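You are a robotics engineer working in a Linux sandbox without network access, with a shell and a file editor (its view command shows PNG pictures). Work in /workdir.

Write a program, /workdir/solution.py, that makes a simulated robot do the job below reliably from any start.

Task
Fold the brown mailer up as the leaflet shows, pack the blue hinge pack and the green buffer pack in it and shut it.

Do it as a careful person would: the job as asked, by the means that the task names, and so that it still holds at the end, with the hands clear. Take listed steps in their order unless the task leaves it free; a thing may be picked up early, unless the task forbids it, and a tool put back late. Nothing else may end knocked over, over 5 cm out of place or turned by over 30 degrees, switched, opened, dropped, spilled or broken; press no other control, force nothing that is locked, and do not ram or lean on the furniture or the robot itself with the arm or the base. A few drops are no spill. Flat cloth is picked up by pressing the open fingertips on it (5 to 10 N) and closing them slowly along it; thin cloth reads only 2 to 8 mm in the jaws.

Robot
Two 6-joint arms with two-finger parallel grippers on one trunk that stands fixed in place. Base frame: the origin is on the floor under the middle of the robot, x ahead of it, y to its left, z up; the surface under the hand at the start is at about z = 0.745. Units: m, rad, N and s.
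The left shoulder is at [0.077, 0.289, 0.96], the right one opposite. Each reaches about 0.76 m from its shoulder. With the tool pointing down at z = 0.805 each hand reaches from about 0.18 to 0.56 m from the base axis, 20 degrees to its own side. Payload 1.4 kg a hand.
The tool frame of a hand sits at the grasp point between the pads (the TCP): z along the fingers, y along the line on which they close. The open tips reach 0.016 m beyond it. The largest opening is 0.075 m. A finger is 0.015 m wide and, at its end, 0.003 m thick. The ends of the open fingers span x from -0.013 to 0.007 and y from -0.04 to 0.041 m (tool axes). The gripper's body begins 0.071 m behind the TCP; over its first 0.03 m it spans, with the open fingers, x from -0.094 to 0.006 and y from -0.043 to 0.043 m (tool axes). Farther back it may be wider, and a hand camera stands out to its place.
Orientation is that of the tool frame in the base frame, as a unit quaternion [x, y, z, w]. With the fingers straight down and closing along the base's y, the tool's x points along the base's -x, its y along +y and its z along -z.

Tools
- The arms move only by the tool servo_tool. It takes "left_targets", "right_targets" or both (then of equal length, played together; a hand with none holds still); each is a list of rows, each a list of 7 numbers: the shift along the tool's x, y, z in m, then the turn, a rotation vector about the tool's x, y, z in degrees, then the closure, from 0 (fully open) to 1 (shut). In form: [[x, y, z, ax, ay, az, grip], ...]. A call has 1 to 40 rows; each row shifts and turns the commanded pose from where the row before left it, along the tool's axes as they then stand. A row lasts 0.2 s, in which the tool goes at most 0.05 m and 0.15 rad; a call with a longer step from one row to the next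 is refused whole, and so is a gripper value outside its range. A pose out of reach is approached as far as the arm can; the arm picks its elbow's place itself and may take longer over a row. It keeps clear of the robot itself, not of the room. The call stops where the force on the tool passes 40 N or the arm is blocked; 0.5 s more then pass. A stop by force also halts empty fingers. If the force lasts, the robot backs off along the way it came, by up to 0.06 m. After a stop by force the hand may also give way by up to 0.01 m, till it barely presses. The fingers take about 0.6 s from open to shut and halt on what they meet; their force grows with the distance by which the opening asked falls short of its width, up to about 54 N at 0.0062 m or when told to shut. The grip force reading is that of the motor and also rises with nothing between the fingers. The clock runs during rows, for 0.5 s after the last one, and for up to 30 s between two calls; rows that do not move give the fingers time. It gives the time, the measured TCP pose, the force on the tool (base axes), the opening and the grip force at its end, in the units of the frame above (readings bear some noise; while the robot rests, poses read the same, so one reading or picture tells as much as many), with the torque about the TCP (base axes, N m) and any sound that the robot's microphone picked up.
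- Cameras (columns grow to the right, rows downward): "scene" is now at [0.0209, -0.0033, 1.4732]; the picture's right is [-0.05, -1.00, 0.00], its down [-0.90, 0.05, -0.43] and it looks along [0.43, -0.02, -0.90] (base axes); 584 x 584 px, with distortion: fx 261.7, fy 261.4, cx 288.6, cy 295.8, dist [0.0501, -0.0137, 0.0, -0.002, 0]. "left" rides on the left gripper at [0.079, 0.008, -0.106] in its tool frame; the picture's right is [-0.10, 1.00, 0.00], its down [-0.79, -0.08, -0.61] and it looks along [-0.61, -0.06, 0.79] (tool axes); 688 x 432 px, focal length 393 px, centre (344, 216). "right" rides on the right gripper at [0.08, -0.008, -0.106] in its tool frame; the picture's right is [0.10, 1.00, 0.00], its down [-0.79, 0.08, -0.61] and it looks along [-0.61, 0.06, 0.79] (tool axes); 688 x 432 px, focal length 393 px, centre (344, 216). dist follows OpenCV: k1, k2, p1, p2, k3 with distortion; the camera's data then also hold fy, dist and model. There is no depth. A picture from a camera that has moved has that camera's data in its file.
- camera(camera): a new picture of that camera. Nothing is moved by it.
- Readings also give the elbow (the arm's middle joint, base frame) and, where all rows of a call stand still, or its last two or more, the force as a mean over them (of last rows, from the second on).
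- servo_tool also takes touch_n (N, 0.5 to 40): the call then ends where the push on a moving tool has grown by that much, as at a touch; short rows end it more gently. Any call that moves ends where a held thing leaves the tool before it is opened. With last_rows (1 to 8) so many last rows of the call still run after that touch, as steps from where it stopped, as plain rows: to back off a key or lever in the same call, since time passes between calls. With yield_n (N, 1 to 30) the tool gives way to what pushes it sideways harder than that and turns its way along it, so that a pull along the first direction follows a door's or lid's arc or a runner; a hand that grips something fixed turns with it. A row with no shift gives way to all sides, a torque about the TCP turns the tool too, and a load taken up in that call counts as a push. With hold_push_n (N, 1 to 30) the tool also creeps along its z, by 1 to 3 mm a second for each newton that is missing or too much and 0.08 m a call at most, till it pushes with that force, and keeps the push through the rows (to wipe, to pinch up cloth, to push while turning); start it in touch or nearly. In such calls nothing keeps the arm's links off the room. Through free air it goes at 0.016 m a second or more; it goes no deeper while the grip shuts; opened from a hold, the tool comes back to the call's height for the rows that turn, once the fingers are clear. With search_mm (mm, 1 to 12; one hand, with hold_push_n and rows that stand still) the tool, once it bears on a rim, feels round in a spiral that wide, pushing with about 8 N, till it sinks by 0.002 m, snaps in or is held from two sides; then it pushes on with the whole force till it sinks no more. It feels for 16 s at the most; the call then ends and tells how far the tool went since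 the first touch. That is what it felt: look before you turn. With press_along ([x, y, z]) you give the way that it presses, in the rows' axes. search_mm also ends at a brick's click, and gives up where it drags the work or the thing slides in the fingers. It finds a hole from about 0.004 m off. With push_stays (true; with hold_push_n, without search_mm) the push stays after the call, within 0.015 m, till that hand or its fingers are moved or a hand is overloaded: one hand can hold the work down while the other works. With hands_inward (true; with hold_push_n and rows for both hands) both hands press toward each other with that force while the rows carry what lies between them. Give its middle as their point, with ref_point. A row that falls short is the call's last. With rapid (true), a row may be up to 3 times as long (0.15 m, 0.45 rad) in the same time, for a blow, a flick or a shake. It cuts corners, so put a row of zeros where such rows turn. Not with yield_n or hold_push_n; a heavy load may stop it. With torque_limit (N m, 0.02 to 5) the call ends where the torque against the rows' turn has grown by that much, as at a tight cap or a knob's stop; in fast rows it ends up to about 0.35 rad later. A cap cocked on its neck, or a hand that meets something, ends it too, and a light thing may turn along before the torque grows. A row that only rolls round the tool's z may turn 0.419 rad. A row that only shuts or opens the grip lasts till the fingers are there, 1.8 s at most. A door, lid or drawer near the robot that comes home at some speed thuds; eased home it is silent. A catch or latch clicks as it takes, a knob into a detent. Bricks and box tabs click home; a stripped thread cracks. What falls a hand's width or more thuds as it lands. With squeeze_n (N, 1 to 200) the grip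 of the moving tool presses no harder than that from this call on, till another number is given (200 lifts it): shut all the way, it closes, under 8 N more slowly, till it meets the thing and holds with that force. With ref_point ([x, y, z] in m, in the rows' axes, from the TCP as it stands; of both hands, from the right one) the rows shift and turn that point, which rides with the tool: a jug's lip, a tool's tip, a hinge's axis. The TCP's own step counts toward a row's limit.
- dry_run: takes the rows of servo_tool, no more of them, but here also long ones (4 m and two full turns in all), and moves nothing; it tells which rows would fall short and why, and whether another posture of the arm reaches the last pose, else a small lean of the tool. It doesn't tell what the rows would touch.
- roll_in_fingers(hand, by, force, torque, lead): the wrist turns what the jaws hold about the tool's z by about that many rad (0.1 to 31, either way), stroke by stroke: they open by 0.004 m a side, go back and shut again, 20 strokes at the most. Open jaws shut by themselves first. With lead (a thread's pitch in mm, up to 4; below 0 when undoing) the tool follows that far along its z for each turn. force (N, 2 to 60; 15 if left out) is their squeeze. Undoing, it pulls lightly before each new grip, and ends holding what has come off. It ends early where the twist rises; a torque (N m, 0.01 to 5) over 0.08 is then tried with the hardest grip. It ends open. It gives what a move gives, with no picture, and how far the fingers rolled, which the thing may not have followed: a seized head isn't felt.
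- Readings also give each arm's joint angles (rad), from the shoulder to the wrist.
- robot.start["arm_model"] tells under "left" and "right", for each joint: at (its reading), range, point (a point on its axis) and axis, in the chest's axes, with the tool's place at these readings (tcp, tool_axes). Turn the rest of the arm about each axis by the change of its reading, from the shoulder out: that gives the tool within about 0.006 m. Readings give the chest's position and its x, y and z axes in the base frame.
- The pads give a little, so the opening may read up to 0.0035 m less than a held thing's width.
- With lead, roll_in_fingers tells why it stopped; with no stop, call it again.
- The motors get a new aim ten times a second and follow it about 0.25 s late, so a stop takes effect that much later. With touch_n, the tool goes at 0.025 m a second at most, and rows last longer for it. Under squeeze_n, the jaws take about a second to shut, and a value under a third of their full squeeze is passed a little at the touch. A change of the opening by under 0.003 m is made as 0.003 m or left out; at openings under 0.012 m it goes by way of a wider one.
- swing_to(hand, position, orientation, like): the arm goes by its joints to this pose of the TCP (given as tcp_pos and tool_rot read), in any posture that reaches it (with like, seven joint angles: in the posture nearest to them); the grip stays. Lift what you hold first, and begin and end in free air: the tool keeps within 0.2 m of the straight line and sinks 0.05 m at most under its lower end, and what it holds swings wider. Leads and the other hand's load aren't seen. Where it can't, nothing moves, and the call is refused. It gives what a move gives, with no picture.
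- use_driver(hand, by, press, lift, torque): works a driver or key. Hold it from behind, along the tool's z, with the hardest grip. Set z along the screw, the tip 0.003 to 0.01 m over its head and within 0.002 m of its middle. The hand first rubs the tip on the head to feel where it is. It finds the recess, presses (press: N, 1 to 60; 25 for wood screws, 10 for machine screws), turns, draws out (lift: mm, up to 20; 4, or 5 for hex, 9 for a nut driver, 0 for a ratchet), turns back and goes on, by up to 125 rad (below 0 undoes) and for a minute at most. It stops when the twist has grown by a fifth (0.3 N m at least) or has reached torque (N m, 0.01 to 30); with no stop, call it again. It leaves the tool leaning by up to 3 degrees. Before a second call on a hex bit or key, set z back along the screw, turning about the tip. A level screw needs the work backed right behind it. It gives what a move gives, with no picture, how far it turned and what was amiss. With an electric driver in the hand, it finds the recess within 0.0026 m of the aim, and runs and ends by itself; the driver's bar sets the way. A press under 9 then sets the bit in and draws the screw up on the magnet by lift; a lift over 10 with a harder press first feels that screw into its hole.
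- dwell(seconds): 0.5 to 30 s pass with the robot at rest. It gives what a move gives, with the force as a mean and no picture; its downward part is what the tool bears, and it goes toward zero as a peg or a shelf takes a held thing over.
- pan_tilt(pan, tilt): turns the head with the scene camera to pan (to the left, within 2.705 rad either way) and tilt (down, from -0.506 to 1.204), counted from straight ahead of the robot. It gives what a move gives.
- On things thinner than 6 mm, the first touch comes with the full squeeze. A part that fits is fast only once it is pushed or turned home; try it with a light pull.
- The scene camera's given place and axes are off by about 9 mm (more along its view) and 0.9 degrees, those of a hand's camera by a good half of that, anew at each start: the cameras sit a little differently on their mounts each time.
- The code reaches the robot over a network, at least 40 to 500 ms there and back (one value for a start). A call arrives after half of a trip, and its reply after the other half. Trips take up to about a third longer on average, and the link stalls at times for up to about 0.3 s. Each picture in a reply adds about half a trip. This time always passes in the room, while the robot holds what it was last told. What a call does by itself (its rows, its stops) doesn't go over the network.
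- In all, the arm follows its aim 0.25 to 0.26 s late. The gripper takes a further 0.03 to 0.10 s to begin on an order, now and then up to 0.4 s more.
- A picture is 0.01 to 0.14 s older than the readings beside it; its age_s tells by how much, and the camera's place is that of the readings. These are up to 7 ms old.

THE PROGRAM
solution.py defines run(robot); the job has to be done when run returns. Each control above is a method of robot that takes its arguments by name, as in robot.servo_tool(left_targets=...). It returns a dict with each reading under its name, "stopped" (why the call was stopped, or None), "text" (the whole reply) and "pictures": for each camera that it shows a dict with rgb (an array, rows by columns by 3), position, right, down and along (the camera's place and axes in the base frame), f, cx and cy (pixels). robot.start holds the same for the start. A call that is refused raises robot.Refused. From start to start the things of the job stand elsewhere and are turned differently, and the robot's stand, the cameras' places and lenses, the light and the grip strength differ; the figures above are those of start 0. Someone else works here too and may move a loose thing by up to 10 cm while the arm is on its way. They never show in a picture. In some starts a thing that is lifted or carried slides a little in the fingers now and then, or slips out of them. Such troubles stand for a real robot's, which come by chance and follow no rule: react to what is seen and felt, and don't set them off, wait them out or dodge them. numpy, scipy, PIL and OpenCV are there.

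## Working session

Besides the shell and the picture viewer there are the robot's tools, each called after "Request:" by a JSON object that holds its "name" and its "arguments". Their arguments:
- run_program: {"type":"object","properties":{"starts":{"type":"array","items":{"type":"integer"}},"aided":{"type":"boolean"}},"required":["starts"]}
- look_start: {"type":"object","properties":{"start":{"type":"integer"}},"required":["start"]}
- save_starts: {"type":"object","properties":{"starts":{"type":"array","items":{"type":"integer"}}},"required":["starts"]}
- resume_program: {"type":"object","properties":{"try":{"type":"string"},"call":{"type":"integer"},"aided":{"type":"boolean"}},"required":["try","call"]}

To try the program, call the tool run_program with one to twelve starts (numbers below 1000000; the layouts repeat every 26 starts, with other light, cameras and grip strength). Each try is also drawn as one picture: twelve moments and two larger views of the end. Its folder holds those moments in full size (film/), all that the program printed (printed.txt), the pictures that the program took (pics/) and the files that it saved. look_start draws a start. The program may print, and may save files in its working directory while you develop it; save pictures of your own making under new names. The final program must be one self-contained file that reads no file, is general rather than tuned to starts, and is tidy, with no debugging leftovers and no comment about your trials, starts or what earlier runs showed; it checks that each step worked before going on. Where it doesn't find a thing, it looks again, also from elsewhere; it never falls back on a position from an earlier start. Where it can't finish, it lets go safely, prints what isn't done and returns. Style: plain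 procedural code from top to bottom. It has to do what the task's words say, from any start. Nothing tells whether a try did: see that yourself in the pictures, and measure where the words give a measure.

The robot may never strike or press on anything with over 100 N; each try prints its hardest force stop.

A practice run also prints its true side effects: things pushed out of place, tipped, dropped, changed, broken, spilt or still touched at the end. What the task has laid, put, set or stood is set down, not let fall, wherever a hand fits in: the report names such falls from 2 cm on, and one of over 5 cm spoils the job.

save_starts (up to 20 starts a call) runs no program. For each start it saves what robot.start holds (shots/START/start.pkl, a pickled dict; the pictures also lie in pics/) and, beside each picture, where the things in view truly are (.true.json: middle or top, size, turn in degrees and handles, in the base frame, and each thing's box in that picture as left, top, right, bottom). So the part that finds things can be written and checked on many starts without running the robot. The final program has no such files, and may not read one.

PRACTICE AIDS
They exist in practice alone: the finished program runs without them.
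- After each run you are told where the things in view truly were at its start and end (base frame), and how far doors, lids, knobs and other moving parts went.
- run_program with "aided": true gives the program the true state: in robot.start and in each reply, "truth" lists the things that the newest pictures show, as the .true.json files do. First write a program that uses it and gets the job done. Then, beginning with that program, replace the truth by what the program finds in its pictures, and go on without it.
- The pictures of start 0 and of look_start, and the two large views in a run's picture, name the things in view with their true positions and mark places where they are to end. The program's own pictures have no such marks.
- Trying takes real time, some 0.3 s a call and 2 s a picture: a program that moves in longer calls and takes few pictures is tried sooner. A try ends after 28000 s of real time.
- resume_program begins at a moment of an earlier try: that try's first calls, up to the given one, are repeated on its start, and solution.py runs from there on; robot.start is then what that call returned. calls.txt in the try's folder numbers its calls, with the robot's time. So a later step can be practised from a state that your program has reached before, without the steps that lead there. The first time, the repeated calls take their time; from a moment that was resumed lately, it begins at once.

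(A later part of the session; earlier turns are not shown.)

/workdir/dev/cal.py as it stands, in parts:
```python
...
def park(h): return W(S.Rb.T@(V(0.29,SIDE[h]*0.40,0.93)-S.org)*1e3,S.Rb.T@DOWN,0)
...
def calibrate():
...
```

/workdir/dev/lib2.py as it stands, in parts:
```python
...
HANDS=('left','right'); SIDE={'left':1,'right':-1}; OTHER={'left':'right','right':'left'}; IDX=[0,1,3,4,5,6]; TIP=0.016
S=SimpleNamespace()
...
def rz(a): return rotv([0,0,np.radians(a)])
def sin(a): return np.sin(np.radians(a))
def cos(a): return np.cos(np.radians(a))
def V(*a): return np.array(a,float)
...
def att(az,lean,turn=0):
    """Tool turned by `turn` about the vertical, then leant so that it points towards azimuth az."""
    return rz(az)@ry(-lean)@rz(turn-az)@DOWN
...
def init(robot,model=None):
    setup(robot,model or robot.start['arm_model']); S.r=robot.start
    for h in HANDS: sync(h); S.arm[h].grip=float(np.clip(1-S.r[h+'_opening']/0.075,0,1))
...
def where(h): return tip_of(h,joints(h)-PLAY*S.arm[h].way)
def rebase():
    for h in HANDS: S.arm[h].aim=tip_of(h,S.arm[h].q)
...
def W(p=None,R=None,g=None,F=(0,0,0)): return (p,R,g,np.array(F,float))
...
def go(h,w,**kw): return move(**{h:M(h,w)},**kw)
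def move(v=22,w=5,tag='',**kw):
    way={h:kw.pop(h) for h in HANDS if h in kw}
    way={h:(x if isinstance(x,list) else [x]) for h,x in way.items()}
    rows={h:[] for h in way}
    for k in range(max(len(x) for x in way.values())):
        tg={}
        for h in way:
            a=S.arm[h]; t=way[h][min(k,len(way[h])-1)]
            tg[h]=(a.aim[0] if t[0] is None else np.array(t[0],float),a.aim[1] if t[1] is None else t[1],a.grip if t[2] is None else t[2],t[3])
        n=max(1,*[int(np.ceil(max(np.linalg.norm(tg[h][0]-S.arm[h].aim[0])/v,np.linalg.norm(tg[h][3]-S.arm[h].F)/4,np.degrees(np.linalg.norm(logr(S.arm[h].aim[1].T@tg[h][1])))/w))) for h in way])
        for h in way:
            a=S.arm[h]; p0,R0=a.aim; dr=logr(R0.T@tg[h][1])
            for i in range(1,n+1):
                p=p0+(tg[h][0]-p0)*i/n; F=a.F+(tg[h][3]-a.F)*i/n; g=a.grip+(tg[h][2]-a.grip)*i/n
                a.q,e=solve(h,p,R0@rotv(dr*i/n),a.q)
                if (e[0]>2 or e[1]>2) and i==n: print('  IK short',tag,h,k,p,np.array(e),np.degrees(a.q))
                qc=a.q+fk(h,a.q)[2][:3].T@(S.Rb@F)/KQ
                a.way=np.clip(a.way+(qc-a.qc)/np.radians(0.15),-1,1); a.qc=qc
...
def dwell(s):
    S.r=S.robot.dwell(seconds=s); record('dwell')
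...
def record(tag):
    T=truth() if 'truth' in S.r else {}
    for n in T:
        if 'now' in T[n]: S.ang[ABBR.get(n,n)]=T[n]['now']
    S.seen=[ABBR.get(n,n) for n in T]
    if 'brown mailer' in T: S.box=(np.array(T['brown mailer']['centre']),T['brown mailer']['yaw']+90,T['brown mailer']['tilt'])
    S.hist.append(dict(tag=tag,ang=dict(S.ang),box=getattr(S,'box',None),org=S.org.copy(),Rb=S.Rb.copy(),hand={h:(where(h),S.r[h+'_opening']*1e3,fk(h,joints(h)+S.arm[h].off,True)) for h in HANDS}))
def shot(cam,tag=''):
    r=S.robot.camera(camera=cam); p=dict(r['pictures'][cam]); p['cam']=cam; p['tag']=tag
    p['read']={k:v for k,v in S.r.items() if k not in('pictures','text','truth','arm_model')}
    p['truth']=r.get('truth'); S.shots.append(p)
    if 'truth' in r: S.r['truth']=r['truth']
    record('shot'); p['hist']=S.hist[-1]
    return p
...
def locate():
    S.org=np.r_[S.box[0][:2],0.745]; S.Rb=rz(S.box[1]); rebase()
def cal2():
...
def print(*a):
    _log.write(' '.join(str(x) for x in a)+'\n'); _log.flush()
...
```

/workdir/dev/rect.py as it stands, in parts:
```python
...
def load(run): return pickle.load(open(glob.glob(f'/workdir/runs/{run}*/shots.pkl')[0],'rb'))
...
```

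View /tmp/m.png

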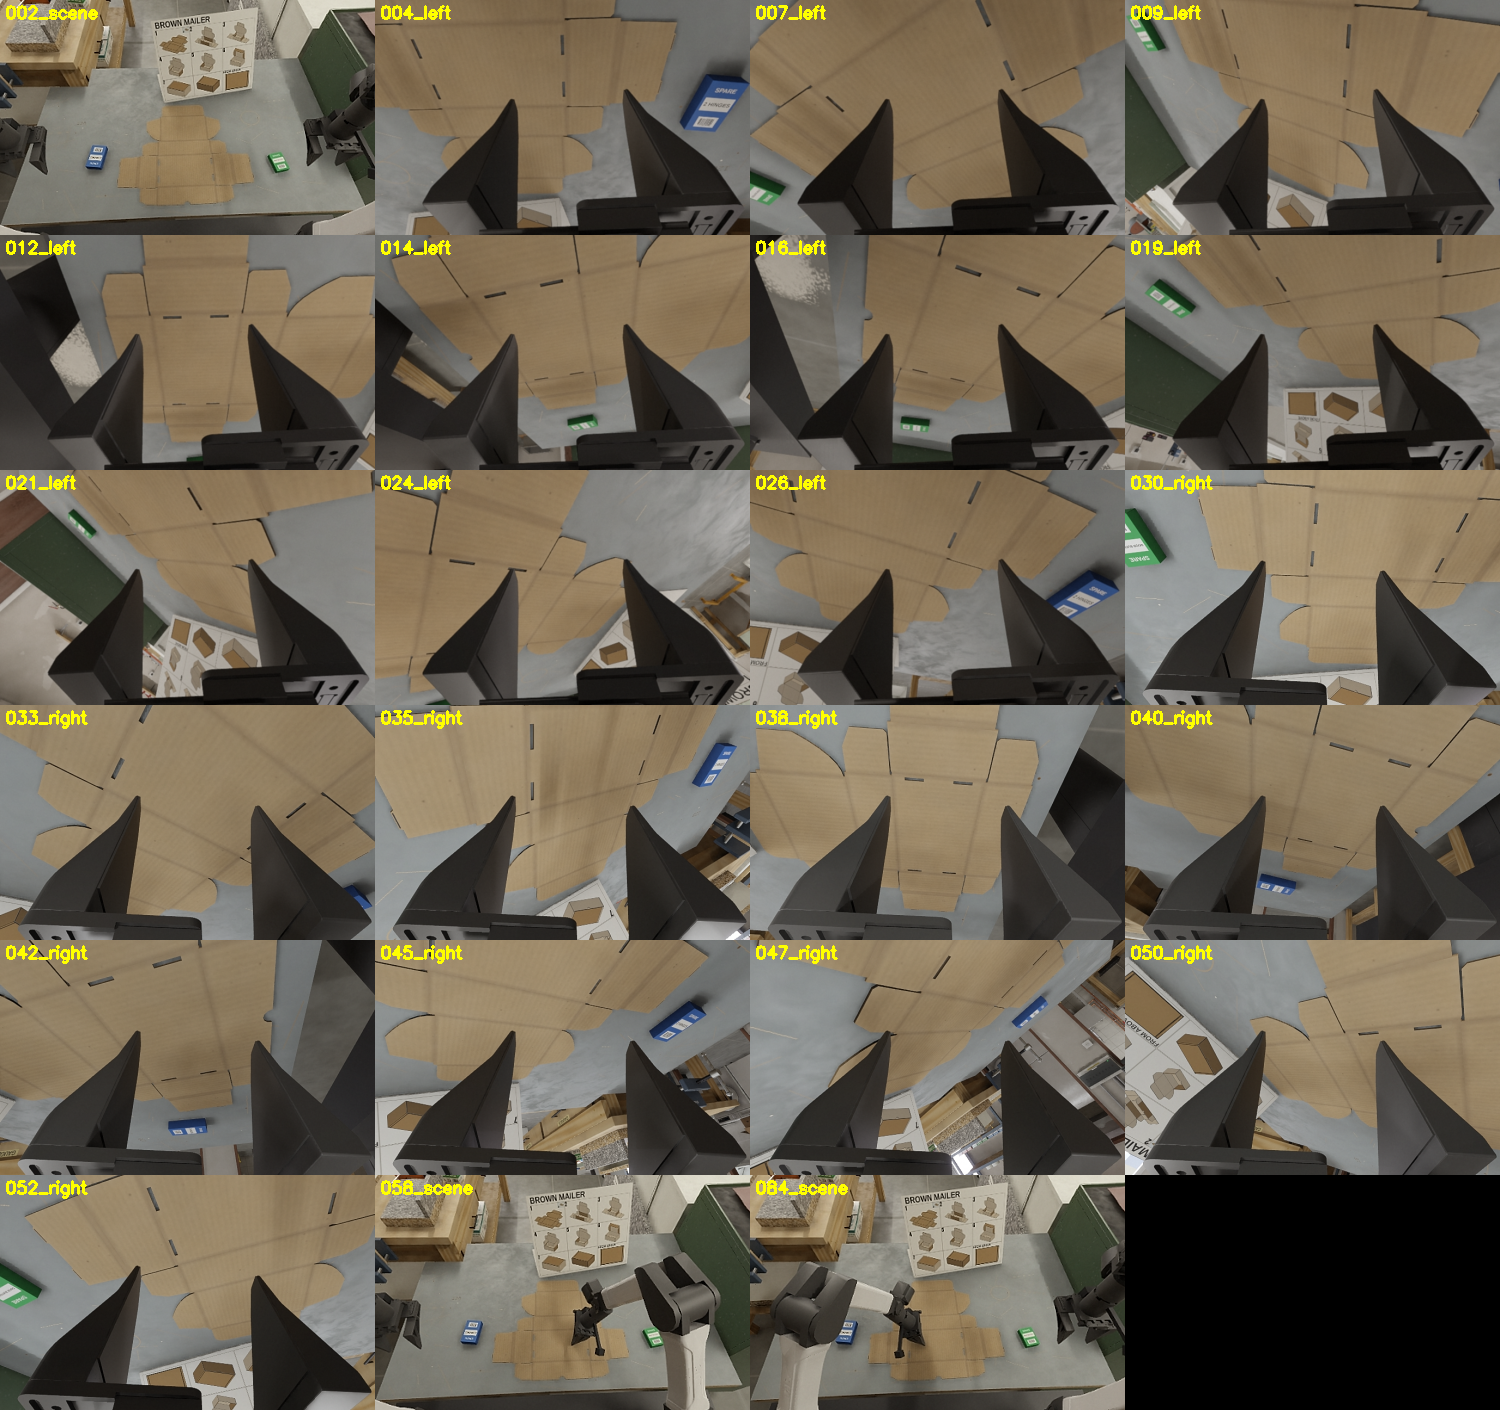

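```bash
cd /workdir; cat >> dev/cal.py <<'EOF'
def key(): return '%.2f'%S.robot.start['pictures']['scene']['f']
def calibrated(name=None):
    name=name or key()
    if name in CACHE:
        c=pickle.loads(CACHE[name])
        for h in HANDS: a=S.arm[h]; a.par,a.mount=c[h]; a.off=np.radians(a.par[:6]); a.slope=np.radians(a.par[6:12])
        S.blank,S.scene,S.true0=c['blank'],c['scene'],c['true0']; S.org=V(S.blank['x'],S.blank['y'],S.blank['z'])/1e3; S.Rb=rz(S.blank['yaw']); rebase()
    else:
        S.verbose=False; calibrate(); S.true0=S.raw
        pickle.dump(dict({h:(S.arm[h].par,S.arm[h].mount) for h in HANDS},blank=S.blank,scene=S.scene,true0=S.true0,key=name),open('cal.pkl','wb'))
    S.verbose=False; record('cal')
EOF
python3 - <<'EOF'
s=open('/workdir/dev/lib2.py').read()
s=s.replace("""    if 'brown mailer' in T: S.box=(np.array(T['brown mailer']['centre']),T['brown mailer']['yaw']+90,T['brown mailer']['tilt'])
""","""    if 'brown mailer' in T:
        S.box=S.raw=(np.array(T['brown mailer']['centre']),T['brown mailer']['yaw']+90,T['brown mailer']['tilt'])
        if hasattr(S,'true0'): b=S.blank; S.box=(S.raw[0]-S.true0[0]+V(b['x'],b['y'],b['z'])/1e3,S.raw[1]-S.true0[1]+b['yaw'],S.raw[2])
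""").replace("S.org=np.r_[S.box[0][:2],0.745]","S.org=np.r_[S.box[0][:2],S.org[2]]")
open('/workdir/dev/lib2.py','w').write(s)
EOF
cat > dev/build.py <<'EOF'
import sys,glob,pickle
C={}
for f in sorted(glob.glob('/workdir/runs/*/cal.pkl')):
    b=open(f,'rb').read(); C[pickle.loads(b)['key']]=b; C[f.split('/')[-2].split('_')[1]]=b
src=''.join(open('/workdir/dev/%s.py'%n).read() for n in ['lib2','vis','cal']+sys.argv[1:])
am=pickle.load(open('/workdir/shots/0/start.pkl','rb'))['arm_model']
open('/workdir/solution.py','w').write(src+'CACHE=%r\nMODEL=pickle.loads(%r)\n'%(C,pickle.dumps(am)))
compile(src,'s','exec')
EOF
cat > dev/e9.py <<'EOF'
def hold(h,x,y,R=att(-90,30),F=8):
    go(h,[W((x,y,80),R,1),W((x,y,12))]); go(h,[W((x,y,3)),W((x,y,3),F=(0,0,-F))],v=4)
def wh(h): p=where(h)[0]; return p*[1,SIDE[h],1]
def lift(h,x,edge,r,lean,over,down,name,rise=(12,24,36,45)):
    locate()
    R=att(-90,lean); f=R[:,1]*37.5*np.sign(-R[1,1]); P=lambda y,z:V(x,y,z)+f
    go(h,[W(P(edge+4,50),R,0),W(P(edge+4,12))]); go(h,[W(P(edge+4,1)),W(P(edge+4,1),F=(0,0,-2.5))],v=4)
    p0=wh(h)-f; z0=p0[2]; F0=S.r[h+'_ft_force']
    go(h,[W(P(edge+2,z0),F=(0,0,-down)),W(P(edge-over,z0),F=(0,0,-down))],v=4); p1=wh(h)-f; F1=S.r[h+'_ft_force']
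    go(h,[W(P(edge-r+(r-over)*cos(a),z0+r*sin(a))) for a in rise],v=30); p2=wh(h)-f
    print(h,name,'lean',lean,'over',over,'down',down,p0,F0,'pushed',p1,F1,'up',p2,'=> %s'%S.ang.get(name),[S.ang.get(h[0]+c) for c in 'OT'] if 'I' in name else '')
    ok=S.ang.get(name)>3
    go(h,[W(P(edge-r+r*cos(rise[-1]),z0+r*sin(rise[-1]))),W(P(edge+15,45)),W(P(edge+15,90))])
    return ok
def main(robot):
    init(robot); calibrated(); move(left=park('left'),right=park('right'))
    for h in HANDS:
        o=OTHER[h]; hold(o,0,40); shot('scene')
        for x,e,r,n,rise in ((100,165,60,'be',(12,24,36,45)),(-95,165,60,'fe',(12,24,36,45)),(0,248,110,'I',(8,16,24,32))):
            if S.org[0]+x/1e3<0.25: continue
            for lean,over,down in ((8,14,0.5),(8,14,2),(20,14,1),(3,22,1)):
                if lift(h,x,e,r,lean,over,down,h[0]+n,rise): break
        go(o,[W((0,40,3)),W((0,40,100))]); move(left=park('left'),right=park('right'))
EOF
python3 dev/build.py e9
cat > dev/logs.sh <<'EOF'
#!/bin/bash
n=$(ls -d /workdir/runs/* | tail -1 | sed 's/.*runs.\([0-9]*\)_.*/\1/'); for d in /workdir/runs/${1:-$n}_*; do echo "== $d"; cut -c1-${W:-200} $d/log.txt; done
EOF
chmod +x dev/logs.sh
```

```text
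(no output)
```

Request:
{"name": "run_program", "arguments": {"starts": [2,0,7], "aided": true}}

```text
start 2: the program ran to its end; ended at 190 s after 105 calls; force stops 0; side effects: none; picture: runs/019_start2/film.png
truly, at the start (base frame, m): brown mailer middle [0.375, -0.025, 0.746], turned -90.0 degrees; blue hinge pack middle [0.44, 0.312, 0.755], turned 83.0 degrees; brown mailer inside top [0.379, -0.025, 0.748], turned -90.0 degrees; green buffer pack middle [0.389, -0.379, 0.754], turned -79.0 degrees; brown mailer left front ear middle [0.276, 0.11, 0.746], turned to -0.0 degrees (shut 90.0, open 0.0); brown mailer right front ear middle [0.276, -0.16, 0.746], turned to -0.0 degrees (shut 90.0, open 0.0); brown mailer front wall middle [0.275, -0.025, 0.746], turned to 0.0 degrees (shut 90.0, open 0.0); brown mailer left outer wall middle [0.375, 0.117, 0.746], turned to 0.0 degrees (shut 90.0, open 0.0); brown mailer right outer wall middle [0.375, -0.167, 0.746], turned to 0.0 degrees (shut 90.0, open 0.0); brown mailer right wall top middle [0.375, -0.205, 0.746], turned to 0.0 degrees (shut 90.0, open 0.0); brown mailer left wall top middle [0.375, 0.155, 0.746], turned to 0.0 degrees (shut 90.0, open 0.0); brown mailer right inner wall middle [0.375, -0.242, 0.746], turned to 0.0 degrees (shut 90.0, open 0.0); brown mailer left inner wall middle [0.375, 0.192, 0.746], turned to 0.0 degrees (shut 90.0, open 0.0); brown mailer right back ear middle [0.474, -0.16, 0.746], turned to 0.0 degrees (shut 90.0, open 0.0); brown mailer left back ear middle [0.474, 0.11, 0.746], turned to 0.0 degrees (shut 90.0, open 0.0); brown mailer back wall middle [0.476, -0.025, 0.746], turned to -0.0 degrees (shut 90.0, open 0.0)
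truly, at the end (base frame, m): brown mailer middle [0.375, -0.025, 0.747], turned -90.0 degrees; blue hinge pack middle [0.44, 0.312, 0.755], turned 83.0 degrees; brown mailer inside top [0.379, -0.025, 0.748], turned -90.0 degrees; green buffer pack middle [0.389, -0.379, 0.754], turned -79.0 degrees; brown mailer right inner wall middle [0.375, -0.242, 0.748], turned to 0.2 degrees (shut 90.0, open 0.0); brown mailer right wall top middle [0.375, -0.205, 0.748], turned to -0.0 degrees (shut 90.0, open 0.0); brown mailer left inner wall middle [0.375, 0.191, 0.747], turned to -0.6 degrees (shut 90.0, open 0.0); brown mailer right front ear middle [0.276, -0.16, 0.751], turned to 8.1 degrees (shut 90.0, open 0.0); brown mailer right outer wall middle [0.375, -0.168, 0.747], turned to 0.9 degrees (shut 90.0, open 0.0); brown mailer left wall top middle [0.375, 0.155, 0.747], turned to -0.8 degrees (shut 90.0, open 0.0); brown mailer left front ear middle [0.276, 0.11, 0.751], turned to 8.1 degrees (shut 90.0, open 0.0); brown mailer left outer wall middle [0.375, 0.117, 0.747], turned to 0.7 degrees (shut 90.0, open 0.0); brown mailer right back ear middle [0.474, -0.159, 0.755], turned to 15.5 degrees (shut 90.0, open 0.0); brown mailer left back ear middle [0.475, 0.109, 0.752], turned to 11.3 degrees (shut 90.0, open 0.0); brown mailer front wall middle [0.275, -0.025, 0.747], turned to 0.0 degrees (shut 90.0, open 0.0); brown mailer right lid wing middle [0.576, -0.148, 0.747], turned to 0.0 degrees (shut 90.0, open 0.0)
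truly, parts that move: brown mailer left front ear turns from 90 (shut) to 0 (open) degrees: -0 at the start, -0 to 8.1 on the way, 8.1 at the end; brown mailer right front ear turns from 90 (shut) to 0 (open) degrees: -0 at the start, -0 to 8.1 on the way, 8.1 at the end; brown mailer front wall turns from 90 (shut) to 0 (open) degrees: 0 at the start, 0 to 0 on the way, 0 at the end; brown mailer left outer wall turns from 90 (shut) to 0 (open) degrees: 0 at the start, 0 to 13.6 on the way, 0.7 at the end; brown mailer right outer wall turns from 90 (shut) to 0 (open) degrees: 0 at the start, 0 to 15.7 on the way, 0.9 at the end; brown mailer right wall top turns from 90 (shut) to 0 (open) degrees: 0 at the start, 0 to 10.5 on the way, -0 at the end; brown mailer left wall top turns from 90 (shut) to 0 (open) degrees: 0 at the start, -0.9 to 11.5 on the way, -0.8 at the end; brown mailer right inner wall turns from 90 (shut) to 0 (open) degrees: 0 at the start, 0 to 9.6 on the way, 0.2 at the end

start 0: the program ran to its end; ended at 153 s after 85 calls; force stops 0; side effects: none; picture: runs/019_start0/film.png
truly, at the start (base frame, m): brown mailer middle [0.325, -0.025, 0.746], turned -90.0 degrees; blue hinge pack middle [0.34, 0.326, 0.755], turned 123.0 degrees; brown mailer inside top [0.329, -0.025, 0.748], turned -90.0 degrees; green buffer pack middle [0.307, -0.35, 0.754], turned -103.0 degrees; brown mailer left outer wall middle [0.325, 0.117, 0.746], turned to 0.0 degrees (shut 90.0, open 0.0); brown mailer right wall top middle [0.325, -0.205, 0.746], turned to 0.0 degrees (shut 90.0, open 0.0); brown mailer left wall top middle [0.325, 0.155, 0.746], turned to 0.0 degrees (shut 90.0, open 0.0); brown mailer right outer wall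 middle [0.325, -0.167, 0.746], turned to 0.0 degrees (shut 90.0, open 0.0); brown mailer right inner wall middle [0.325, -0.242, 0.746], turned to 0.0 degrees (shut 90.0, open 0.0); brown mailer right back ear middle [0.424, -0.16, 0.746], turned to 0.0 degrees (shut 90.0, open 0.0); brown mailer left inner wall middle [0.325, 0.192, 0.746], turned to 0.0 degrees (shut 90.0, open 0.0); brown mailer left front ear middle [0.226, 0.11, 0.746], turned to -0.0 degrees (shut 90.0, open 0.0); brown mailer left back ear middle [0.424, 0.11, 0.746], turned to 0.0 degrees (shut 90.0, open 0.0); brown mailer right front ear middle [0.226, -0.16, 0.746], turned to -0.0 degrees (shut 90.0, open 0.0); brown mailer front wall middle [0.225, -0.025, 0.746], turned to 0.0 degrees (shut 90.0, open 0.0); brown mailer right lid wing middle [0.526, -0.148, 0.746], turned to 0.0 degrees (shut 90.0, open 0.0)
truly, at the end (base frame, m): brown mailer middle [0.325, -0.025, 0.747], turned -90.0 degrees; blue hinge pack middle [0.34, 0.326, 0.755], turned 123.0 degrees; brown mailer inside top [0.329, -0.025, 0.748], turned -90.0 degrees; green buffer pack middle [0.307, -0.35, 0.754], turned -103.0 degrees; brown mailer right inner wall middle [0.325, -0.242, 0.749], turned to 0.1 degrees (shut 90.0, open 0.0); brown mailer right wall top middle [0.325, -0.205, 0.748], turned to -0.2 degrees (shut 90.0, open 0.0); brown mailer left inner wall middle [0.325, 0.192, 0.747], turned to -0.7 degrees (shut 90.0, open 0.0); brown mailer right outer wall middle [0.325, -0.167, 0.747], turned to 1.1 degrees (shut 90.0, open 0.0); brown mailer right front ear middle [0.226, -0.16, 0.747], turned to 0.0 degrees (shut 90.0, open 0.0); brown mailer left wall top middle [0.325, 0.155, 0.748], turned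 to -0.7 degrees (shut 90.0, open 0.0); brown mailer right back ear middle [0.424, -0.159, 0.752], turned to 9.7 degrees (shut 90.0, open 0.0); brown mailer left outer wall middle [0.325, 0.118, 0.747], turned to 0.9 degrees (shut 90.0, open 0.0); brown mailer left front ear middle [0.226, 0.11, 0.747], turned to 0.0 degrees (shut 90.0, open 0.0); brown mailer left back ear middle [0.424, 0.109, 0.753], turned to 12.8 degrees (shut 90.0, open 0.0); brown mailer right lid wing middle [0.526, -0.148, 0.747], turned to 0.0 degrees (shut 90.0, open 0.0); brown mailer front wall middle [0.225, -0.025, 0.747], turned to 0.0 degrees (shut 90.0, open 0.0)
truly, parts that move: brown mailer left outer wall turns from 90 (shut) to 0 (open) degrees: 0 at the start, 0 to 15.7 on the way, 0.9 at the end; brown mailer right wall top turns from 90 (shut) to 0 (open) degrees: 0 at the start, -0.2 to 10.5 on the way, -0.2 at the end; brown mailer left wall top turns from 90 (shut) to 0 (open) degrees: 0 at the start, -0.7 to 10.8 on the way, -0.7 at the end; brown mailer right outer wall turns from 90 (shut) to 0 (open) degrees: 0 at the start, 0 to 17.2 on the way, 1.1 at the end; brown mailer right inner wall turns from 90 (shut) to 0 (open) degrees: 0 at the start, 0 to 9.6 on the way, 0.1 at the end; brown mailer right back ear turns from 90 (shut) to 0 (open) degrees: 0 at the start, 0 to 9.7 on the way, 9.7 at the end; brown mailer left inner wall turns from 90 (shut) to 0 (open) degrees: 0 at the start, -0.7 to 9.9 on the way, -0.7 at the end; brown mailer left front ear turns from 90 (shut) to 0 (open) degrees: -0 at the start, -0 to -0 on the way, 0 at the end

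start 7: the program ran to its end; ended at 267 s after 145 calls; force stops 0; side effects: none; picture: runs/019_start7/film.png
truly, at the start (base frame, m): brown mailer middle [0.425, 0.025, 0.746], turned -90.0 degrees; blue hinge pack middle [0.427, 0.366, 0.755], turned -179.0 degrees; brown mailer inside top [0.429, 0.025, 0.748], turned -90.0 degrees; green buffer pack middle [0.433, -0.329, 0.754], turned -121.0 degrees; brown mailer left front ear middle [0.326, 0.16, 0.746], turned to -0.0 degrees (shut 90.0, open 0.0); brown mailer front wall middle [0.325, 0.025, 0.746], turned to 0.0 degrees (shut 90.0, open 0.0); brown mailer left outer wall middle [0.425, 0.167, 0.746], turned to 0.0 degrees (shut 90.0, open 0.0); brown mailer left wall top middle [0.425, 0.205, 0.746], turned to 0.0 degrees (shut 90.0, open 0.0); brown mailer right front ear middle [0.326, -0.11, 0.746], turned to -0.0 degrees (shut 90.0, open 0.0); brown mailer left inner wall middle [0.425, 0.242, 0.746], turned to 0.0 degrees (shut 90.0, open 0.0); brown mailer right wall top middle [0.425, -0.155, 0.746], turned to 0.0 degrees (shut 90.0, open 0.0); brown mailer right outer wall middle [0.425, -0.117, 0.746], turned to 0.0 degrees (shut 90.0, open 0.0); brown mailer right inner wall middle [0.425, -0.192, 0.746], turned to 0.0 degrees (shut 90.0, open 0.0); brown mailer left back ear middle [0.524, 0.16, 0.746], turned to 0.0 degrees (shut 90.0, open 0.0); brown mailer back wall middle [0.526, 0.025, 0.746], turned to -0.0 degrees (shut 90.0, open 0.0); brown mailer right back ear middle [0.524, -0.11, 0.746], turned to 0.0 degrees (shut 90.0, open 0.0)
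truly, at the end (base frame, m): brown mailer middle [0.425, 0.024, 0.746], turned -89.0 degrees; blue hinge pack middle [0.427, 0.366, 0.755], turned -179.0 degrees; brown mailer inside top [0.429, 0.024, 0.748], turned -89.0 degrees; green buffer pack middle [0.433, -0.329, 0.754], turned -121.0 degrees; brown mailer left inner wall middle [0.423, 0.24, 0.747], turned to -0.6 degrees (shut 90.0, open 0.0); brown mailer left wall top middle [0.423, 0.204, 0.747], turned to -0.6 degrees (shut 90.0, open 0.0); brown mailer left front ear middle [0.324, 0.157, 0.751], turned to 8.3 degrees (shut 90.0, open 0.0); brown mailer right inner wall middle [0.427, -0.193, 0.747], turned to -1.0 degrees (shut 90.0, open 0.0); brown mailer left outer wall middle [0.423, 0.166, 0.747], turned to 0.6 degrees (shut 90.0, open 0.0); brown mailer right wall top middle [0.426, -0.156, 0.748], turned to -1.0 degrees (shut 90.0, open 0.0); brown mailer right front ear middle [0.327, -0.112, 0.751], turned to 8.8 degrees (shut 90.0, open 0.0); brown mailer right outer wall middle [0.426, -0.119, 0.747], turned to 1.0 degrees (shut 90.0, open 0.0); brown mailer left back ear middle [0.523, 0.159, 0.753], turned to 11.7 degrees (shut 90.0, open 0.0); brown mailer right back ear middle [0.525, -0.11, 0.747], turned to 0.3 degrees (shut 90.0, open 0.0); brown mailer front wall middle [0.324, 0.023, 0.747], turned to 0.0 degrees (shut 90.0, open 0.0)
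truly, parts that move: brown mailer left front ear turns from 90 (shut) to 0 (open) degrees: -0 at the start, -0 to 8.3 on the way, 8.3 at the end; brown mailer front wall turns from 90 (shut) to 0 (open) degrees: 0 at the start, 0 to 0 on the way, 0 at the end; brown mailer left outer wall turns from 90 (shut) to 0 (open) degrees: 0 at the start, 0 to 13 on the way, 0.6 at the end; brown mailer left wall top turns from 90 (shut) to 0 (open) degrees: 0 at the start, -0.8 to 11.3 on the way, -0.6 at the end; brown mailer right front ear turns from 90 (shut) to 0 (open) degrees: -0 at the start, -0 to 8.8 on the way, 8.8 at the end; brown mailer left inner wall turns from 90 (shut) to 0 (open) degrees: 0 at the start, -0.8 to 10.5 on the way, -0.6 at the end; brown mailer right wall top turns from 90 (shut) to 0 (open) degrees: 0 at the start, -1 to 12.7 on the way, -1 at the end; brown mailer right outer wall turns from 90 (shut) to 0 (open) degrees: 0 at the start, 0 to 13.7 on the way, 1 at the end
```

```bash
cd /workdir; dev/logs.sh
```

```text
== /workdir/runs/019_start0
coarse 0.5888565267664 328 -16 1.5
left [ 0.5 -0.1  0.1 -1.1  0.2 -0.3  0.1 -0.1 -0.4 -0.8 -0.2 -0.1  1.2  2.   3.5  0.5  0.  -0.2]
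right [-1.3 -0.6  1.  -0.3 -1.9 -0.1  0.2 -0.  -0.4 -0.8  0.1  0.1 -1.4  1.4  3.4 -0.9  0.   0.3]
blank [328.2 -27.6 744.5] -0.6 true (array([ 0.3, -0. ,  0.7]), 0.0, 0) rms 0.98 tips [ 1.6  0.3 -1.5  0.5  1.1  0.4 -0.9  0.2] 20
scene True 299 320
left lbe lean 8 over 14 down 0.5 [ 99.1 171.9  -0.7] [0.7, -0.5, 3.6] pushed [ 98.5 166.   -0.7] [-1.5, 4.3, -0.3] up [ 96.4 143.1  40.7] => 12.8 
left lI lean 8 over 14 down 0.5 [ -2.8 254.2  -0.1] [-0.6, -1.7, 5.8] pushed [ -1.2 248.5  -1.3] [-1.2, 4.1, 0.9] up [ -2.1 224.1  58.8] => 0.5 [0.7, 0.3]
left lI lean 8 over 14 down 2 [ -2.8 252.4   0.2] [-0.9, -0.4, 5.7] pushed [ -3.  247.9  -1.8] [-2.4, 3.3, 2.0] up [ -2.4 232.5  57.2] => 9.9 [15.7, 10.8]
right rbe lean 8 over 14 down 0.5 [ 99.5 168.9   0.9] [-0.1, 0.0, 5.0] pushed [ 99.3 164.9   0. ] [-0.9, -3.3, 1.6] up [ 98.9 139.1  44.5] => 9.7 
right rI lean 8 over 14 down 0.5 [ -1.8 252.3   1.1] [-1.3, 1.3, 6.3] pushed [ -1.5 246.7  -0.1] [-0.8, -2.9, 0.4] up [ -0.7 224.1  59.9] => 0.6 [0.7, 0.4]
right rI lean 8 over 14 down 2 [ -0.9 252.5   0.9] [0.0, 1.0, 4.4] pushed [ -0.6 247.   -0.8] [-0.9, -3.3, 1.4] up [  0.3 230.7  60.5] => 9.6 [17.2, 10.5]
== /workdir/runs/019_start2
coarse 0.6150885834664637 376 -24 -1.5
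left [-0.8  0.1 -0.4  0.1  0.9  4.2 -0.  -0.3 -0.3 -0.6 -0.   0.   1.4 -2.2 -2.5  0.5 -0.5  0.3]
right [ 0.7 -0.2 -0.4 -1.7  0.5  1.5  0.2 -0.4 -0.4 -0.6  0.1  0.1 -3.  -6.5  3.8 -0.2  0.   0.1]
blank [383.8 -21.7 744.8] 0.78 true (array([ 0.4, -0. ,  0.7]), 0.0, 0) rms 1.04 tips [ 0.9 -0.4 -1.6  0.9  1.6  0.9 -1.5 -0.2] 20
scene True 349 355
left lbe lean 8 over 14 down 0.5 [100.  170.   -0.3] [-0.3, 1.4, 5.9] pushed [100.3 158.    2.8] [-4.0, 2.5, 1.8] up [101.6 137.6  42.7] => -0.0 
left lbe lean 8 over 14 down 2 [100.2 169.8   0.3] [0.1, -1.2, 5.4] pushed [100.  165.7  -1.4] [-2.2, 3.3, 2.6] up [ 99.6 141.8  42.3] => 11.3 
left lfe lean 8 over 14 down 0.5 [-95.6 170.2   1.1] [0.8, 0.6, 4.4] pushed [-96.  164.4  -0.2] [-1.7, 4.0, 1.1] up [-91.2 140.3  45.4] => 8.1 
left lI lean 8 over 14 down 0.5 [ -1.2 253.8   0. ] [0.4, -0.8, 3.5] pushed [ -0.3 247.1   0.4] [0.2, 4.2, -0.5] up [  3.2 221.8  61.2] => -0.3 [0.3, -0.3]
left lI lean 8 over 14 down 2 [ -1.4 253.1   0. ] [-1.2, -0.5, 3.2] pushed [ -1.4 247.5  -0.9] [-0.9, 2.7, 0.2] up [ -1.4 225.5  60. ] => -0.8 [0.8, -0.7]
left lI lean 20 over 14 down 1 [ -0.  253.6   0. ] [0.6, -0.5, 5.1] pushed [ -0.4 247.5  -1.3] [-2.1, 2.7, 2.7] up [  1.  232.8  57.2] => 10.7 [13.6, 11.5]
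right rbe lean 8 over 14 down 0.5 [100.1 168.8   1. ] [-1.1, 0.3, 6.0] pushed [ 99.2 164.5   1.3] [-3.2, -4.0, -0.1] up [ 99.  150.9  41.8] => 40.8 
right rfe lean 8 over 14 down 0.5 [-96.  170.    1.1] [0.2, 0.0, 5.4] pushed [-97.9 164.4  -0.5] [-0.5, -3.7, 1.3] up [-91.9 138.9  45.2] => 8.1 
right rI lean 8 over 14 down 0.5 [ -1.2 252.9   0.9] [-1.2, 1.4, 5.2] pushed [  0.9 247.7   0.9] [0.2, -3.9, 1.1] up [  1.1 221.1  59.9] => 0.5 [0.0, 0.4]
right rI lean 8 over 14 down 2 [ -0.8 252.2   0.7] [-0.3, -0.2, 5.6] pushed [ -0.1 247.4  -0.4] [-1.4, -3.7, 1.5] up [ -0.4 232.8  58.7] => 9.6 [15.7, 10.5]
== /workdir/runs/019_start7
coarse 0.6222199859112408 408 36 -1.5
left [ 0.3  0.2 -0.3  1.8  1.2 -2.3  0.  -0.3  0.1 -0.4  0.2  0.1 -8.  -1.9  4.   0.  -0.2 -0.1]
right [ 0.8  1.  -1.3  2.4  1.6 -1.9 -0.2 -0.4 -0.  -0.5  0.4  0.   3.2  0.3 -3.6 -0.2 -0.5 -0.1]
blank [421.1  27.2 744.7] 0.2 true (array([0.4, 0. , 0.7]), 0.0, 0) rms 1.23 tips [ 1.3  0.3 -1.3  0.3  0.6  0.3 -0.6  0.1] 20
scene True 346 355
left lbe lean 8 over 14 down 0.5 [ 98.6 169.6   1.2] [-3.9, 0.6, 2.4] pushed [ 98.5 164.    1.7] [-4.0, 3.3, 1.5] up [101.6 139.3  45.8] => 0.0 
left lbe lean 8 over 14 down 2 [ 98.6 169.6   0.8] [-3.8, 0.8, 3.6] pushed [ 99.  164.7   0.4] [-4.8, 2.7, 1.7] up [101.3 138.2  46.4] => 0.0 
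left lbe lean 20 over 14 down 1 [100.3 170.9   2. ] [-2.3, -0.7, 4.7] pushed [ 99.2 163.7   1.4] [-3.2, 2.8, 1.7] up [100.9 139.9  44.6] => 1.3 
left lbe lean 3 over 22 down 1 [100.5 170.5   1.4] [2.3, -0.6, 5.8] pushed [100.6 162.1   2.9] [-3.8, 5.1, 1.3] up [108.4 143.6  51.7] => 11.7 
left lfe lean 8 over 14 down 0.5 [-97.5 170.7  -0.4] [-0.4, -1.1, 5.9] pushed [-96.6 165.2  -1.6] [-1.7, 3.7, 2.9] up [-93.8 140.5  42. ] => 0.1 
left lfe lean 8 over 14 down 2 [-96.5 170.2  -0.1] [1.4, -0.4, 4.2] pushed [-97.  165.   -2.2] [-1.6, 2.4, 3.5] up [-93.2 139.5  43.5] => 8.3 
left lI lean 8 over 14 down 0.5 [  0.2 253.9   0.5] [0.2, -0.5, 5.0] pushed [ -0.4 247.5  -0.1] [-1.8, 2.8, -0.4] up [ -0.7 220.6  58.8] => -0.4 [0.4, -0.3]
left lI lean 8 over 14 down 2 [ -1.2 252.9  -0.2] [1.7, 0.2, 5.3] pushed [ -0.1 247.9  -0.9] [-0.7, 3.8, 1.6] up [ -0.7 224.2  58.9] => -0.7 [0.7, -0.7]
left lI lean 20 over 14 down 1 [ -1.3 253.9   0.1] [-0.4, -0.5, 5.1] pushed [ -1.4 248.3   0. ] [2.2, 3.1, 2.9] up [ -1.1 233.1  56.3] => 10.5 [13.0, 11.3]
  IK short  right 3 [ 100.  -100.4   49.3] [0.3 2.3] [20.7 79.2 15.1 78.8 80.9 24. ]
right rbe lean 8 over 14 down 0.5 [102.7 167.5   1.6] [-3.9, -0.4, 3.1] pushed [113.7 154.8  15.2] [-0.7, -2.7, 2.8] up [ 97.8 137.2  46.4] => -0.0 
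  IK short  right 3 [ 100.  -100.4   47.5] [0.2 2.2] [20.7 79.4 15.1 78.7 80.9 23.9]
right rbe lean 8 over 14 down 2 [100.4 168.1  -0.1] [3.6, 0.6, 5.1] pushed [106.  163.5  -1.3] [1.2, -2.5, 6.3] up [ 97.6 140.2  44.5] => -0.0 
right rbe lean 20 over 14 down 1 [ 99.2 169.8  -0.2] [-2.7, 0.4, 3.5] pushed [100.7 164.5  -1.1] [-5.6, -3.9, 1.8] up [101.9 137.5  44.9] => 0.0 
  IK short  right 0 [ 100.  -131.6   52. ] [0.3 2.7] [19.3 78.7 15.1 80.9 85.5 21.3]
  IK short  right 1 [ 100.  -105.6    2.8] [0.3 3.2] [21.9 84.2 15.1 74.8 85.6 23.9]
  IK short  right 0 [ 100.  -104.7   15.2] [0.4 3.5] [21.9 82.8 15.1 75.8 85.6 24. ]
  IK short  right 1 [ 100.  -102.3   27.2] [0.4 4.1] [22.2 81.4 15.1 76.7 85.6 24.3]
  IK short  right 2 [100.  -98.3  38. ] [3.1 4.3] [22.5 77.4 20.9 74.6 85.6 24.7]
  IK short  right 3 [100.  -94.4  45.2] [3.4 4.8] [22.9 76.5 20.9 74.9 85.6 25.1]
right rbe lean 3 over 22 down 1 [100.6 169.3   0.8] [-0.8, 0.3, 9.1] pushed [102.2 143.2  -1.5] [-0.6, -1.2, -1.3] up [ 99.  133.3  43. ] => 0.3 
  IK short  right 0 [ 100.  -110.    45.2] [0.5 4.1] [21.4 79.3 15.2 78.7 85.5 23.5]
  IK short  right 2 [ 100.  -142.6   92. ] [4.2 5. ] [18.1 73.  17.1 83.4 85.4 20.2]
right rfe lean 8 over 14 down 0.5 [-95.3 170.5  -0.9] [0.4, 0.3, 5.0] pushed [-96.2 163.8  -1.9] [-0.9, -3.4, 2.1] up [-93.6 138.2  43.3] => 8.8 
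right rI lean 8 over 14 down 0.5 [ -0.7 255.6  -1.9] [1.1, 1.1, 5.1] pushed [ -0.1 247.6  -2.7] [-2.2, -3.6, 1.7] up [ -0.2 224.5  57.4] => -0.8 [0.8, -0.7]
right rI lean 8 over 14 down 2 [ -0.6 253.   -2. ] [1.2, 0.7, 4.2] pushed [ -0.3 248.   -2.4] [-1.2, -3.2, 0.8] up [ -1.9 224.7  57.2] => -0.8 [0.8, -0.8]
right rI lean 20 over 14 down 1 [ -0.7 254.   -1.2] [-0.5, 0.0, 5.2] pushed [  0.1 248.4  -2.7] [-2.3, -2.7, 2.4] up [  0.2 221.4  57.4] => -0.3 [0.3, -0.3]
right rI lean 3 over 22 down 1 [ -1.7 253.7  -1.9] [0.5, 0.5, 4.8] pushed [ -1.7 247.5  -1. ] [-1.9, -5.7, 2.7] up [ -0.3 231.7  57.7] => 11.9 [13.7, 12.7]
```

```bash
cd /workdir; cat > dev/e9.py <<'EOF'
def hold(h,x,y,R=att(-90,30),F=14):
    go(h,[W((x,y,80),R,1),W((x,y,12))]); go(h,[W((x,y,3)),W((x,y,3),F=(0,0,-F))],v=4)
def wh(h): p=where(h)[0]; return p*[1,SIDE[h],1]
def A(h,name): return [S.ang.get(h[0]+c) for c in 'OTI'] if 'I' in name else S.ang.get(name)
def lift(h,x,edge,r,lean,over,press,name,rise,fast):
    locate()
    R=att(-90,lean); f=R[:,1]*37.5*np.sign(-R[1,1]); P=lambda y,z:V(x,y,z)+f
    go(h,[W(P(edge+4,50),R,0),W(P(edge+4,12))]); go(h,[W(P(edge+4,1)),W(P(edge+4,1),F=(0,0,-2.5))],v=4)
    p0=wh(h)-f; z0=p0[2]; F0=S.r[h+'_ft_force']
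    go(h,[W(P(edge+2,z0),F=(0,0,-2)),W(P(edge-over,z0),F=(0,0,-1.5))],v=4); p1=wh(h)-f; F1=S.r[h+'_ft_force']; dwell(1); a1=A(h,name); a2=p3=None
    if press:
        go(h,W(F=(0,0,-press))); dwell(1.5); a2=A(h,name); p3=wh(h)-f
    go(h,[W(P(edge-r+(r-over)*cos(a),z0+r*sin(a))) for a in rise[fast:]],v=100 if fast else 30,**(dict(rapid=True) if fast else {})); p2=wh(h)-f; a3=A(h,name); dwell(2)
    print(h,name,'lean',lean,'over',over,'press',press,'fast',fast,'z0 %.1f'%z0,'pushed',p1,F1,a1,'pressed',p3,a2,'up',p2,'=>',a3,A(h,name))
    ok=S.ang.get(name)>3
    go(h,[W(P(edge-r+r*cos(rise[-1]),z0+r*sin(rise[-1]))),W(P(edge+15,45)),W(P(edge+15,90))])
    return ok
def main(robot):
    init(robot); calibrated(); move(left=park('left'),right=park('right'))
    T={'2':((4,25,18,0),(8,25,18,0)),'7':((20,25,0,0),(35,25,0,0)),'0':((8,25,0,3),(20,25,0,3))}
    k={375:'2',425:'7',325:'0'}[round(S.true0[0][0]*1e3)]
    for h,t in zip(HANDS,T[k]):
        o=OTHER[h]; hold(o,0,40); shot('scene')
        for x,e,r,n,rise in ((100,165,60,'be',(12,24,36,45)),(-95,165,60,'fe',(12,24,36,45)),(0,248,110,'I',(8,16,24,32))):
            if not 0.25<S.org[0]+x/1e3<0.5: continue
            for rep in range(3):
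                if lift(h,x,e,r,*t[:3],h[0]+n,rise,t[3]): break
        go(o,[W((0,40,3)),W((0,40,100))]); move(left=park('left'),right=park('right'))
EOF
sed -i 's/np.linalg.norm(tg\[h\]\[3\]-S.arm\[h\].F)\/4,/np.linalg.norm(tg[h][3]-S.arm[h].F)\/(v*0.6 if v>25 else 4),/' dev/lib2.py; python3 dev/build.py e9
```

```text
(no output)
```

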